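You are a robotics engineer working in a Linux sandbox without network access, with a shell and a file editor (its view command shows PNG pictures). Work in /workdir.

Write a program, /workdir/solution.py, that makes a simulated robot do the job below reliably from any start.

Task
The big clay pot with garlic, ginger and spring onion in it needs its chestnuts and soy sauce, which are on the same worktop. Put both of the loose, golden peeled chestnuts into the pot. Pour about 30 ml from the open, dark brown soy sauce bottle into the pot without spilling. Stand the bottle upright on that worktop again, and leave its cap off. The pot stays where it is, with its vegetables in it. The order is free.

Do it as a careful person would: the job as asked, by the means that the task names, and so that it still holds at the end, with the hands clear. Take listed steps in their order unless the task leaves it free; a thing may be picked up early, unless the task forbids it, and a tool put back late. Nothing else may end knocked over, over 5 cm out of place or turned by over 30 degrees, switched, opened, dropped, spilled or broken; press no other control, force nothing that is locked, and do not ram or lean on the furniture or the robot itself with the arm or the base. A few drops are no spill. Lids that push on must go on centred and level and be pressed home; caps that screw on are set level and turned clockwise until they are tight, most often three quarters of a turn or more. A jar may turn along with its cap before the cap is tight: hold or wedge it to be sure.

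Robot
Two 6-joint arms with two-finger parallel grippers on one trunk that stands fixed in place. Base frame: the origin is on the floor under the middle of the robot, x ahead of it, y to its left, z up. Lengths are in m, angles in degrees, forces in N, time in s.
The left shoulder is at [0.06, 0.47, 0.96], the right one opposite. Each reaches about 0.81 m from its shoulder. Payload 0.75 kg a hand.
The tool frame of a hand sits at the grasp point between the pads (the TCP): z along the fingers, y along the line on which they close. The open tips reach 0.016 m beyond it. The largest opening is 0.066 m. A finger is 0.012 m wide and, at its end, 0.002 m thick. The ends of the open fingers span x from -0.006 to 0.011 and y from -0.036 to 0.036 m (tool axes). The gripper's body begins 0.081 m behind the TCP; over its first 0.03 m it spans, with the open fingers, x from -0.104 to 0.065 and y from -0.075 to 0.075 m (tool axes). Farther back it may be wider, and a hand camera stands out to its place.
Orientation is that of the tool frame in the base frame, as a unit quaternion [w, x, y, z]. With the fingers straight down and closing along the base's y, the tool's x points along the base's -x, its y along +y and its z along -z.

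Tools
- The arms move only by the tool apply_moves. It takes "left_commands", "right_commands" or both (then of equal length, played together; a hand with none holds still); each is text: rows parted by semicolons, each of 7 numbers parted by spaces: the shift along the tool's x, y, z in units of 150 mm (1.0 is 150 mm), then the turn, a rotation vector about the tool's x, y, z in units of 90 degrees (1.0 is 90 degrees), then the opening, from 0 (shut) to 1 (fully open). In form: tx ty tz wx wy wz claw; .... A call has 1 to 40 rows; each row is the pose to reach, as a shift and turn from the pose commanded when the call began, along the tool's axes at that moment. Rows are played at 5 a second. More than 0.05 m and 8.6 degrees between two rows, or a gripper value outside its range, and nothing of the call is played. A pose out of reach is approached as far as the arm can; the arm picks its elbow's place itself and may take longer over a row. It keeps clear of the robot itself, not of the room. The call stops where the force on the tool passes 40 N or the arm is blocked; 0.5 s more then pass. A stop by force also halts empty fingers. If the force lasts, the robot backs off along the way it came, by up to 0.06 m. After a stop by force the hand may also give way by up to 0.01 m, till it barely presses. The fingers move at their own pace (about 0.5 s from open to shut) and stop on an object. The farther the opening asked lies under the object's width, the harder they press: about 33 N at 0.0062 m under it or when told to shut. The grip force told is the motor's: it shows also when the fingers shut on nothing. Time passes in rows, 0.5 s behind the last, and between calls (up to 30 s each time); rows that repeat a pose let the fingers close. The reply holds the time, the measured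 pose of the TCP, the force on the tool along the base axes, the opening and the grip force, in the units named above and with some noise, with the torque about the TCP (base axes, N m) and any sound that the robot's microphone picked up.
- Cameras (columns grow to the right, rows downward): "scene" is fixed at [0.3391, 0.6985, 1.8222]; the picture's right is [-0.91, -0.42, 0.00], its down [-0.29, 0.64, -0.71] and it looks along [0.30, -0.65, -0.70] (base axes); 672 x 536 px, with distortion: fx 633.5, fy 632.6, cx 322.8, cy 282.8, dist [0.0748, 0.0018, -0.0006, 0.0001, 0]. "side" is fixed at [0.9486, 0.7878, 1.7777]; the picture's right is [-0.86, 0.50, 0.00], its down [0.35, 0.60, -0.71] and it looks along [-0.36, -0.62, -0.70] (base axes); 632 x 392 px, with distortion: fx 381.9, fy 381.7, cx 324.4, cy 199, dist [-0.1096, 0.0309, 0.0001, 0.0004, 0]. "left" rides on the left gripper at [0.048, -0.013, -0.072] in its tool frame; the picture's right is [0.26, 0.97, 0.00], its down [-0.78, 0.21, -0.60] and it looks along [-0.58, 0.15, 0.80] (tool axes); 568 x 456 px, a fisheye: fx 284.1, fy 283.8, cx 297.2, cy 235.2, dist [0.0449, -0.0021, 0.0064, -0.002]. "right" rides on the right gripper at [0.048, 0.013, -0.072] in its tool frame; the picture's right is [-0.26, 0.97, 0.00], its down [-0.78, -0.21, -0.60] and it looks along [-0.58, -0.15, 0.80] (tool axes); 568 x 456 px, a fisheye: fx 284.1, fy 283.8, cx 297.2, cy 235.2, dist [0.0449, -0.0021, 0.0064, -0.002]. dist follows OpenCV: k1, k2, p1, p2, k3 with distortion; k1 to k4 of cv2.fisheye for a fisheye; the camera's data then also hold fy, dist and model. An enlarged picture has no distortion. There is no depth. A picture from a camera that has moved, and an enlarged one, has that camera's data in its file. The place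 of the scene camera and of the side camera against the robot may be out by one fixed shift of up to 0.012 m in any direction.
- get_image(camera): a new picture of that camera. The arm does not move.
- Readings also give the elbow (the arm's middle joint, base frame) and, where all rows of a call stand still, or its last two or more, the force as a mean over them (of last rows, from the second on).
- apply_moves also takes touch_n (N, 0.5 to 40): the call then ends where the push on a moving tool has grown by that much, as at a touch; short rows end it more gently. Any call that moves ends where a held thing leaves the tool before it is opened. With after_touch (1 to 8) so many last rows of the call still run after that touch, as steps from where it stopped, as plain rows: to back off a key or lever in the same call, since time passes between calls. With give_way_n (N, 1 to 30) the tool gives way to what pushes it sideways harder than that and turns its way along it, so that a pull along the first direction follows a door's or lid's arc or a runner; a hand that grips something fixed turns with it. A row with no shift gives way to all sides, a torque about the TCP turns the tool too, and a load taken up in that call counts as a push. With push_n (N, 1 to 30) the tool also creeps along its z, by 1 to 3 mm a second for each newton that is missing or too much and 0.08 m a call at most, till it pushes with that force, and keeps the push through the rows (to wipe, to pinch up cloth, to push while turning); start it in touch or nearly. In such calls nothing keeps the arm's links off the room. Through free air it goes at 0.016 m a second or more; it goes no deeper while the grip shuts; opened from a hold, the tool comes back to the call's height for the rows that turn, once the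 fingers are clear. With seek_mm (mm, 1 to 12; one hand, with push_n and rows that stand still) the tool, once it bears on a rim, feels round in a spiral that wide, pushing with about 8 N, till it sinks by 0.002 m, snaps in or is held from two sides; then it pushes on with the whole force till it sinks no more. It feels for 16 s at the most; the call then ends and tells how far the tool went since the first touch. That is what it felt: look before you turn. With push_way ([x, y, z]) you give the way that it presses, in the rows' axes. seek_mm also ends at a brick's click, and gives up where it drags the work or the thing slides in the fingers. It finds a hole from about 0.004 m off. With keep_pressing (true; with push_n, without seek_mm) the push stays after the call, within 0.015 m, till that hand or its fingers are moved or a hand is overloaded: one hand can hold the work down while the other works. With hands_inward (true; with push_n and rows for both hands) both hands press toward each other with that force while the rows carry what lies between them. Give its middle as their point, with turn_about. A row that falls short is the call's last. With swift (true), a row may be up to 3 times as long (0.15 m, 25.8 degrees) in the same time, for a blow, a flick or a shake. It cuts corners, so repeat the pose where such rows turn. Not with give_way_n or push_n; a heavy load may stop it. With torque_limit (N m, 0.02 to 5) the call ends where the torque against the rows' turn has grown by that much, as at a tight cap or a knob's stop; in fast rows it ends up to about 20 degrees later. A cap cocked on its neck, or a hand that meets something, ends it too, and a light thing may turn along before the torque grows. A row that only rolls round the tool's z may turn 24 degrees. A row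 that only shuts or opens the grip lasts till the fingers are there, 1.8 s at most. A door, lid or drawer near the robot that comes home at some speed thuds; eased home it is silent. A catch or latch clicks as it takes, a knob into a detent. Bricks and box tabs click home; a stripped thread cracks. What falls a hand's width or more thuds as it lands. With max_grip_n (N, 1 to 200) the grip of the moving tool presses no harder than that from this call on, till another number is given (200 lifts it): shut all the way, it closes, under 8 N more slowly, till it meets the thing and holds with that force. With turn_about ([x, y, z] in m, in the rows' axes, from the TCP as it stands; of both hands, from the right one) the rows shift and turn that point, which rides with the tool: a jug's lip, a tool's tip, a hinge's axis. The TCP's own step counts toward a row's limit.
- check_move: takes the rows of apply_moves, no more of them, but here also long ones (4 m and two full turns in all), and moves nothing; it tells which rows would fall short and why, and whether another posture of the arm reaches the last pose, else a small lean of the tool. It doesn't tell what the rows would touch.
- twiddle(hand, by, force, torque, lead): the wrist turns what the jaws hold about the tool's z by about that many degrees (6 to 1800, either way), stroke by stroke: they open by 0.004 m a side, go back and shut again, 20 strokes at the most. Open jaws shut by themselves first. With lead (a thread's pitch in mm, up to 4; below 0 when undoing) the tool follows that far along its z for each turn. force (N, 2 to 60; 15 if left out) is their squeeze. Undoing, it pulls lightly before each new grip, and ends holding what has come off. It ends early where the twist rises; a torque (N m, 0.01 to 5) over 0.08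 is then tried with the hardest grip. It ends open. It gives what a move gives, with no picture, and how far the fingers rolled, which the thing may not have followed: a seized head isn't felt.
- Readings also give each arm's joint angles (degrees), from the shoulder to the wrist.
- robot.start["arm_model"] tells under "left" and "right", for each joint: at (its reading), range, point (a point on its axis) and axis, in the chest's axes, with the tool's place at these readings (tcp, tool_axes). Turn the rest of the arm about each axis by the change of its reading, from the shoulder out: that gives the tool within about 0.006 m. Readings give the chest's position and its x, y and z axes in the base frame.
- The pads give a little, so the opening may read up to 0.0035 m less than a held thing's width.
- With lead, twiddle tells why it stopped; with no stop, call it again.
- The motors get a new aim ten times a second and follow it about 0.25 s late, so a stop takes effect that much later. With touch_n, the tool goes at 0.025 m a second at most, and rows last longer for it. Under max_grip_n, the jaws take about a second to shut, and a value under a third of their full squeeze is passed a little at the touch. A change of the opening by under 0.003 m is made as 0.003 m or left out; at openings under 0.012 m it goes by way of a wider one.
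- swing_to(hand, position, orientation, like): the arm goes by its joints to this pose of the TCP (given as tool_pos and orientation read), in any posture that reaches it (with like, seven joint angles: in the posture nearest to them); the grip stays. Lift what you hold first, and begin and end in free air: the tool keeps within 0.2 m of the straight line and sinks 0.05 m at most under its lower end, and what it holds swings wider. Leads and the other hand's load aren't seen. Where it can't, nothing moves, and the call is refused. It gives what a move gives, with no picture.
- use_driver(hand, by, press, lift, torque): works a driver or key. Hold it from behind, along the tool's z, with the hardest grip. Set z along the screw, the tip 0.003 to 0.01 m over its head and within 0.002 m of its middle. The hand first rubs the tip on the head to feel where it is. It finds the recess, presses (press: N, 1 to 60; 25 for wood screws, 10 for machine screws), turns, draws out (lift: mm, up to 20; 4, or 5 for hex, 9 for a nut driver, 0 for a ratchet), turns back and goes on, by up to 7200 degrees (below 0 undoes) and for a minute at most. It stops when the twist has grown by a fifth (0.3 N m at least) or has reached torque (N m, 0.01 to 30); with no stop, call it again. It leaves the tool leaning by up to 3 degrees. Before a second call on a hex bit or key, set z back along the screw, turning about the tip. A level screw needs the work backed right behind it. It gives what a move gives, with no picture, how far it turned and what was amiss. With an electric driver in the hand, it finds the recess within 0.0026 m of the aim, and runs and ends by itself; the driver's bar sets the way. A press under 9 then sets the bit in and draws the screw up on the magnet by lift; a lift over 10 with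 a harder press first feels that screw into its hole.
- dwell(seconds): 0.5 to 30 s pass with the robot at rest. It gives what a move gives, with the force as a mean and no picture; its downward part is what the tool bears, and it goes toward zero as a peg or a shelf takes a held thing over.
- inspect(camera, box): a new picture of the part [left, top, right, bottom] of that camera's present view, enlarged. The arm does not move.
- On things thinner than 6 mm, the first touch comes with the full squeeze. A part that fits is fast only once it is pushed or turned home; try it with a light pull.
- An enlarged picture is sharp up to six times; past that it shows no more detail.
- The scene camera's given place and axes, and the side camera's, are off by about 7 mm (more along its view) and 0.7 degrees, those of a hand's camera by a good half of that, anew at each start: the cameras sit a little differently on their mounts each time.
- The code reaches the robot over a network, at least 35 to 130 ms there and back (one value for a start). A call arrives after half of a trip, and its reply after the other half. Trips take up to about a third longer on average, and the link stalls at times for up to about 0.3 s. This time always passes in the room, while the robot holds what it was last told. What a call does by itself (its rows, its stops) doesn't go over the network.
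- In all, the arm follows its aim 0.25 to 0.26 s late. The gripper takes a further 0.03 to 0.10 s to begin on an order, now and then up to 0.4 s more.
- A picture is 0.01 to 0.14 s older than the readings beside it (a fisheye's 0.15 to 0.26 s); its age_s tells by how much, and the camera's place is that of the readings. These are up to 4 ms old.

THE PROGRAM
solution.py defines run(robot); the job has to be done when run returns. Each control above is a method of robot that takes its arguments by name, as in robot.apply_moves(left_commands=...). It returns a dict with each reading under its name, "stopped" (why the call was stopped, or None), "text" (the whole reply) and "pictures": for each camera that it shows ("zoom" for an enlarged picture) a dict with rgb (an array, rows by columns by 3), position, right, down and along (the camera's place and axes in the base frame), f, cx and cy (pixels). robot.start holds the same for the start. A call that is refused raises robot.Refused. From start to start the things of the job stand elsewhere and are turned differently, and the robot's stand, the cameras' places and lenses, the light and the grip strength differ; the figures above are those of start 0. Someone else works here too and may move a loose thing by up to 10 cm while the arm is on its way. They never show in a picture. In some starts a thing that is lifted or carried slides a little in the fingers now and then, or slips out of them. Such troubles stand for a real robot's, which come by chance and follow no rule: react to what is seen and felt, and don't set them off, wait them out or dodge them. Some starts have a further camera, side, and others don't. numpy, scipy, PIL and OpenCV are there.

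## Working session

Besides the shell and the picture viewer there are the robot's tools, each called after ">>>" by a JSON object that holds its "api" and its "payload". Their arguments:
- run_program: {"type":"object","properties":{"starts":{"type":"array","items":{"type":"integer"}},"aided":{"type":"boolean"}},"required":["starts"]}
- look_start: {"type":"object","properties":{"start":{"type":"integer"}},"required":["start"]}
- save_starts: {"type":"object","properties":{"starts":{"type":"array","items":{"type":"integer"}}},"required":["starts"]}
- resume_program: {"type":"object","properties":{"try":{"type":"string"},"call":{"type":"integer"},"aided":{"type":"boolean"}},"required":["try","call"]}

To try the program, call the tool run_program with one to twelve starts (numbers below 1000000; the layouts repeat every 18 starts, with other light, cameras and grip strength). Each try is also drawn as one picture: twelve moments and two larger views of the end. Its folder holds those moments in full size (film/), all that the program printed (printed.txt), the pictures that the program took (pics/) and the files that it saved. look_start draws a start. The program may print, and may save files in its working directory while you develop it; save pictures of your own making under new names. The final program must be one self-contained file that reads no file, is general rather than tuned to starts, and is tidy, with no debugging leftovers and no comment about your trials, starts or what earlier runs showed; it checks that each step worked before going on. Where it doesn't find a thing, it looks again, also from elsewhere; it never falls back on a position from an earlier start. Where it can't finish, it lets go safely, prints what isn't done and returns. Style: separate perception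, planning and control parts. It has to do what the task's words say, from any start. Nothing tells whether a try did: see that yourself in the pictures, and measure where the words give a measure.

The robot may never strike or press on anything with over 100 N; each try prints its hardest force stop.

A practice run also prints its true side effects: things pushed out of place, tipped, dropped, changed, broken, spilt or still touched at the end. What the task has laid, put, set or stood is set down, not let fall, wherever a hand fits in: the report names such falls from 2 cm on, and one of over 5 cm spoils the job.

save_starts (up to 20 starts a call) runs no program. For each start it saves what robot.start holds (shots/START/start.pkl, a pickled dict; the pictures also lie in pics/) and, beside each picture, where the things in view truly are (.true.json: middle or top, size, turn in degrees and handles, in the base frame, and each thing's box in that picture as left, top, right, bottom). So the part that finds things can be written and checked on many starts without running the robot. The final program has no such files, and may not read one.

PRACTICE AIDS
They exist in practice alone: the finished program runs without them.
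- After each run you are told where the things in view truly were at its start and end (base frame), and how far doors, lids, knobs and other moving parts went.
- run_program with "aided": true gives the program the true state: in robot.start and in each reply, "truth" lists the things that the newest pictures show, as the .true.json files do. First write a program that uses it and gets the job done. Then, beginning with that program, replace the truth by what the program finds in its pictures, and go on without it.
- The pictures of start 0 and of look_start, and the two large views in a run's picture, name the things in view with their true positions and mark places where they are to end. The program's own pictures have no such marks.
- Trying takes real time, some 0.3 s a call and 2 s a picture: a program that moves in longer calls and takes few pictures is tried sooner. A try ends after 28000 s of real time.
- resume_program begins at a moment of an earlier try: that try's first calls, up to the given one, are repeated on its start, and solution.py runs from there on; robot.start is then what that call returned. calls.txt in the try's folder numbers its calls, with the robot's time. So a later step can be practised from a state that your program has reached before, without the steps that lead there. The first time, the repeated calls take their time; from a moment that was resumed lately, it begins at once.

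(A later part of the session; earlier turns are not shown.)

```bash
cd /workdir && cat dev/t.py dev/t2.py dev/t3.py; ls runs/007*/pics | head -60 | tr '\n' ' '; cat runs/010*/printed.txt | head; sed -n 1,60p dev/base.py
```

```text
import sys,glob,pickle,time
exec(''.join(open('src/'+f).read() for f in ('0_geom.py','1a_cam.py','1b_fit.py','1c_find.py'))+open('dev/dbg.py').read())
np.set_printoptions(suppress=True,linewidth=200)
def lev(cam,P,E):
    cam.position=P.p+E@(cam.position-P.p); cam.axes=E@cam.axes; return cam
out={}
for d in sorted(glob.glob('runs/01[01]_start*')):
    L=pickle.load(open(d+'/log.pkl','rb')); c=at_height(np.array(thing(L,'soy sauce bottle')[0]['centre']),.91); o=d[9:]
    cam=Camera(L['rsurvey']['pic']); P=Pose(*L['rsurvey']['pose']); p,q=find_pot(cam,(-6,-3,0,3,6)); E=turn_between(p.axis,UP); lev(cam,P,E); pf=P.p+E@(p.foot-P.p)
    feet=[np.array([x,y,pf[2]]) for x in np.arange(.5,.9,.06) for y in np.arange(-.5,.2,.06)]; feet=[f for f in feet if np.linalg.norm(f-pf)>.15]
    t=time.time(); b,q=find_bottle(cam,feet,.06); t=time.time()-t
    q2=find_bottle(cam,[f for f in feet if np.linalg.norm(f-b.foot)>.07],.06)[1]
    o+=' | %s %.2f/%.2f'%(((b.foot-c)*1000).round(),q,q2); b=Body(b.foot,UP)
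    for k in ('g1','g1z','g2','g3'):
        P=Pose(*L[k]['pose']); cam=lev(Camera(L[k]['pic']),P,E); b0=b
        b,q=refind_bottle(cam,b,0.03) if k!='g1z' else Edges(cam).fit_body(bottle_outline,b,.03,(8,6,4,3,2,1.5,1))
        out[d,k]=(cam,b)
        T=turn_between(b.axis,UP); E=T@E; b=Body(P.p+T@(b.foot-P.p),UP)
        o+=' | %s %s %.2f'%(((b.foot-c)*1000).round(),np.degrees(E[2,:2]).round(1),q)
    print(o)
print(t); pickle.dump(out,open('dev/fits.pkl','wb'))
import sys,glob,pickle,time
exec(''.join(open('src/'+f).read() for f in ('0_geom.py','1a_cam.py','1b_fit.py','1c_find.py'))+open('dev/dbg.py').read())
ims=[]
for d,k in (('010_start1','lsurvey'),('011_start21','lsurvey'),('011_start32','lsurvey'),('011_start32','lnut'),('011_start29','lnut'),('011_start34','lpot')):
    L=pickle.load(open('runs/'+d+'/log.pkl','rb')); c=Camera(L[k]['pic']); im=c.rgb.copy(); pot=Body(at_height(thing(L,'clay pot')[0]['centre'],.91),UP)
    for b in golden_blobs(c):
        u=c.project(c.position+b.ray); cv2.circle(im,tuple(int(v) for v in u),int(b.radii[1]*284)+2,(0,255,0) if b.clean else (255,0,0),1)
    for n in find_nuts(c,pot): cv2.drawMarker(im,tuple(int(v) for v in c.project(n)),(0,0,255),0,10,2)
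    ims.append(im[::-1,::-1][100:])
cv2.imwrite('dev/v.png',np.vstack([np.hstack(ims[:3]),np.hstack(ims[3:])])[...,::-1])
import sys,glob,pickle,time
exec(''.join(open('src/'+f).read() for f in ('0_geom.py','1a_cam.py','1b_fit.py','1c_find.py'))+open('dev/dbg.py').read())
np.set_printoptions(suppress=True,linewidth=200)
views=[]
for d in sorted(glob.glob('runs/01[01]_start*')):
    L=pickle.load(open(d+'/log.pkl','rb'))
    for k in ('lnut','lsurvey','g1','g2'): views.append([Edges(Camera(L[k]['pic'])),Pose(*L[k]['pose']),L[k]['w'],np.zeros(3),d[9:]+k])
th=np.array([-.0022,.0072,-.008,.0169,.0017,.0148]); th0=th.copy()
def outline(th,P,w,x):
    a,b,a2,b2,t,t2=th; pts=[];tan=[]
    for sg in (-1,1):
        for p,q,n in (([a,w/2,.016],[b,w/2,.016],6),([a,w/2,.016],[a2,w/2,-.024],12),([b,w/2+t,.016],[b2,w/2+t2,-.024],12)):
            p=np.array(p)*[1,sg,1]; q=np.array(q)*[1,sg,1]; pts.append(np.linspace(p,q,2*n+1)[1::2]); tan.append(np.tile(unit(q-p),(n,1)))
    return P.to_base(np.vstack(pts)-x),np.vstack(tan)@P.R.T
for it in range(8):
    H=np.eye(6)/.003**2; g=-(th-th0)/.003**2; qs=[]
    for v in views:
        E,P,w,x,_=v
        G=np.array([[a,b,c] for a in np.arange(-.007,.0071,.001) for b in np.arange(-.007,.0071,.001) for c in np.arange(-.006,.0061,.002)])
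        p,t=outline(th,P,w,0); x0=G[E.score(p-(G@P.R.T)[:,None],t).argmax()]
        x,q=E.fit(lambda x:outline(th,P,w,x+x0),[.004]*3,(3,2,1.5)); x=x+x0; v[3]=x; qs.append(q)
        if 'l' not in v[4][-7:]: continue
        px,n=E.lay(*outline(th,P,w,x)); o,wt=E.offsets(px,n,3); wt=wt/(1+(o/2)**2)
        D=lambda Q:((E.camera.project(Q)-px)*n).sum(1)/1e-4
        J=np.stack([D(outline(th+d,P,w,x)[0]) for d in np.eye(6)*1e-4],1); K=np.stack([D(outline(th,P,w,x+d)[0]) for d in np.eye(3)*1e-4],1)
        Pj=np.diag(wt)-(K*wt[:,None])@np.linalg.solve(K.T@(K*wt[:,None]),(K*wt[:,None]).T)
        H+=J.T@Pj@J; g+=J.T@Pj@o
    H[:2,:2]+=1e10; g[:2]-=1e10*(th[0]+th[1]-.005)
    th=th+np.linalg.solve(H,g); print(np.mean(qs).round(3),(th*1000).round(1),(np.mean([v[3] for v in views],0)*1000).round(1))
for i in range(0,len(views),4): print(views[i][4],[((v[3]*1000).round(1).tolist(),round(float(q),2)) for v,q in zip(views[i:i+4],qs[i:i+4])])
ov=[]
for E,P,w,x,_ in views[4:8:2]:
    im=cv2.resize((255*(E.camera.rgb/255)**.6).astype(np.uint8),None,fx=1.5,fy=1.5)
    for u in E.camera.project(outline(th,P,w,x)[0]): cv2.circle(im,tuple(int(v*1.5+.75) for v in u),1,(0,255,0),-1)
    ov.append(im[::-1,::-1][:450])
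cv2.imwrite('dev/v.png',np.hstack(ov)[...,::-1])
000_left.json 000_left.png 000_right.json 000_right.png 000_scene.json 000_scene.png 000_side.json 000_side.png 002_right.json 002_right.png 003_zoom.json 003_zoom.png 008_right.json 008_right.png 012_right.json 012_right.png 018_right.json 018_right.png 028_right.json 028_right.png 036_left.json 036_left.png 038_zoom.json 038_zoom.png 040_zoom.json 040_zoom.png 042_zoom.json 042_zoom.png 045_zoom.json 045_zoom.png 047_zoom.json 047_zoom.png 049_zoom.json 049_zoom.png 051_zoom.json 051_zoom.png 053_zoom.json 053_zoom.png 056_zoom.json 056_zoom.png 058_zoom.json 058_zoom.png 060_zoom.json 060_zoom.png 062_zoom.json 062_zoom.png 064_zoom.json 064_zoom.png 067_zoom.json 067_zoom.png 069_zoom.json 069_zoom.png 071_zoom.json 071_zoom.png 073_zoom.json 073_zoom.png 075_zoom.json 075_zoom.png 078_zoom.json 078_zoom.png survey r t 2.5 pos [ 0.4286 -0.3197  1.269 ] err [-2.  1. -1.] [0.3 0.6 0.1] F [-12.3, -5.7, -15.1] w 0.0 q [22.4, 0.6, 0.0, 51.7, -0.5, 98.3, 0.3]
g1 r t 5.2 pos [ 0.4562 -0.2765  1.1599] err [-1. -1.  3.] [ 0.4 -0.1 -0.3] F [-2.6, -1.1, 1.7] w 0.066 q [26.2, 4.1, 0.0, 68.4, -0.3, 85.8, 0.3]
g2 r t 8.4 pos [ 0.4435 -0.2836  1.0495] err [ 2.  1. -9.] [ 0.4  1.7 -0.2] F [12.1, 5.0, 4.1] w 0.066 q [26.1, -12.2, 0.0, 116.6, -0.9, 30.7, 0.9]
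g3 r t 11.8 pos [ 0.4575 -0.2771  0.99  ] err [1. 1. 3.] [-0.1 -0.3 -0.3] F [1.0, 2.6, 7.8] w 0.066 q [25.8, -2.6, 0.0, 140.1, -0.3, -32.7, 0.0]
home r t 15.9 pos [ 0.3035 -0.4675  1.1512] err [ 3.  2. -7.] [ 0.1  0.9 -0.2] F [1.5, 0.6, -7.8] w 0.066 q [0.6, -18.5, 0.0, 91.5, 0.0, 108.4, 0.2]
survey l t 18.8 pos [0.4977 0.3015 1.1183] err [-2.  2. -2.] [-0.5  0.8 -0.2] F [-16.1, 6.4, -9.6] w 0.066 q [21.3, 9.8, 0.0, 68.3, -0.5, 82.7, 0.4]
pot l t 23.4 pos [0.4944 0.1372 1.1313] err [0. 2. 1.] [-0.5  0.2 -0. ] F [4.2, -2.9, 9.0] w 0.03 q [37.7, 20.3, 0.0, 53.4, -0.7, 76.5, 0.3]
import numpy as np, cv2, pickle, json
from scipy.spatial.transform import Rotation as Rot

def quat_to_R(q): return Rot.from_quat([q[1],q[2],q[3],q[0]]).as_matrix()
def R_to_quat(R):
    x,y,z,w=Rot.from_matrix(R).as_quat(); return [float(w),float(x),float(y),float(z)]
def tool_R(yaw,pitch,roll=0.):
    """pitch: degrees below horizontal"""
    R0=np.array([[0,0,1.],[0,1,0],[-1,0,0]])
    return Rot.from_euler('ZYX',[yaw,pitch,roll],degrees=True).as_matrix()@R0
class Cam:
    def __init__(s,p):
        s.rgb=p.get('rgb'); s.pos=np.array(p['position'],float)
        s.R=np.stack([p['right'],p['down'],p['along']],1).astype(float)
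        s.K=np.array([[p['f'],0,p['cx']],[0,p.get('fy',p['f']),p['cy']],[0,0,1.]])
        s.dist=np.array(p.get('dist',[0,0,0,0,0]),float); s.fish=p.get('model')=='fisheye'
    def project(s,P):
        P=np.asarray(P,float); c=(P.reshape(-1,3)-s.pos)@s.R
        if s.fish:
            r=np.hypot(c[:,0],c[:,1])+1e-12; th=np.arctan2(r,c[:,2]); k=s.dist
            d=th*(1+k[0]*th**2+k[1]*th**4+k[2]*th**6+k[3]*th**8)
            x,y=c[:,0]*d/r,c[:,1]*d/r
        else:
            x,y=c[:,0]/c[:,2],c[:,1]/c[:,2]; k1,k2,p1,p2,k3=s.dist; r2=x*x+y*y
            g=1+k1*r2+k2*r2**2+k3*r2**3
            x,y=x*g+2*p1*x*y+p2*(r2+2*x*x),y*g+p1*(r2+2*y*y)+2*p2*x*y
        return np.stack([x*s.K[0,0]+s.K[0,2],y*s.K[1,1]+s.K[1,2]],1).reshape(P.shape[:-1]+(2,))
    def rays(s,uv):
        uv=np.asarray(uv,float); u=uv.reshape(-1,1,2)
        n=(cv2.fisheye.undistortPoints(u,s.K,s.dist) if s.fish else cv2.undistortPoints(u,s.K,s.dist)).reshape(-1,2)
        d=np.c_[n,np.ones(len(n))]@s.R.T
        return (d/np.linalg.norm(d,axis=1,keepdims=True)).reshape(uv.shape[:-1]+(3,))
class Arm:
    def __init__(s,robot,side):
        s.robot=robot; s.side=side; s.take(robot.start); s.p,s.R=s.mp.copy(),s.mR.copy(); s.claw=1. if robot.start[side+'_grip_width']>0.064 else 0.
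    def take(s,r):
        s.r=r; s.mp=np.array(r[s.side+'_tool_pos']); s.mR=quat_to_R(r[s.side+'_orientation']); return r
    def rows(s,poses,**kw):
        out=[]
        for p,R,c in poses:
            t=s.R.T@(p-s.p)/0.15; w=Rot.from_matrix(s.R.T@R).as_rotvec()/(np.pi/2)
            out.append(' '.join('%.5f'%v for v in [*t,*w,c]))
        r=s.robot.apply_moves(**{s.side+'_commands':';'.join(out)},**kw)
        s.take(r); s.p,s.R,s.claw=poses[-1]
        if r['stopped']: print('STOP',r['stopped']); s.p,s.R=s.mp.copy(),s.mR.copy()
        return r
    def go(s,p=None,R=None,claw=None,step=0.025,turn=6,hold=1,**kw):
        p=s.p if p is None else np.array(p,float); R=s.R if R is None else R; claw=s.claw if claw is None else claw
        w=Rot.from_matrix(s.R.T@R).as_rotvec()
        n=max(1,int(np.ceil(max(np.linalg.norm(p-s.p)/step,np.degrees(np.linalg.norm(w))/turn))))
        poses=[(s.p+(p-s.p)*k/n,s.R@Rot.from_rotvec(w*k/n).as_matrix(),claw) for k in range(1,n+1)]
        poses+=[poses[-1]]*hold
        for i in range(0,len(poses),40):
            r=s.rows(poses[i:i+40],**kw)
            if r['stopped']: break
        return r
    def swing(s,p,R,like=None):
        kw={'like':like} if like is not None else {}
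        r=s.robot.swing_to(hand=s.side,position=[float(v) for v in p],orientation=R_to_quat(R),**kw)
        s.take(r); s.p,s.R=np.array(p,float),R; return r
```

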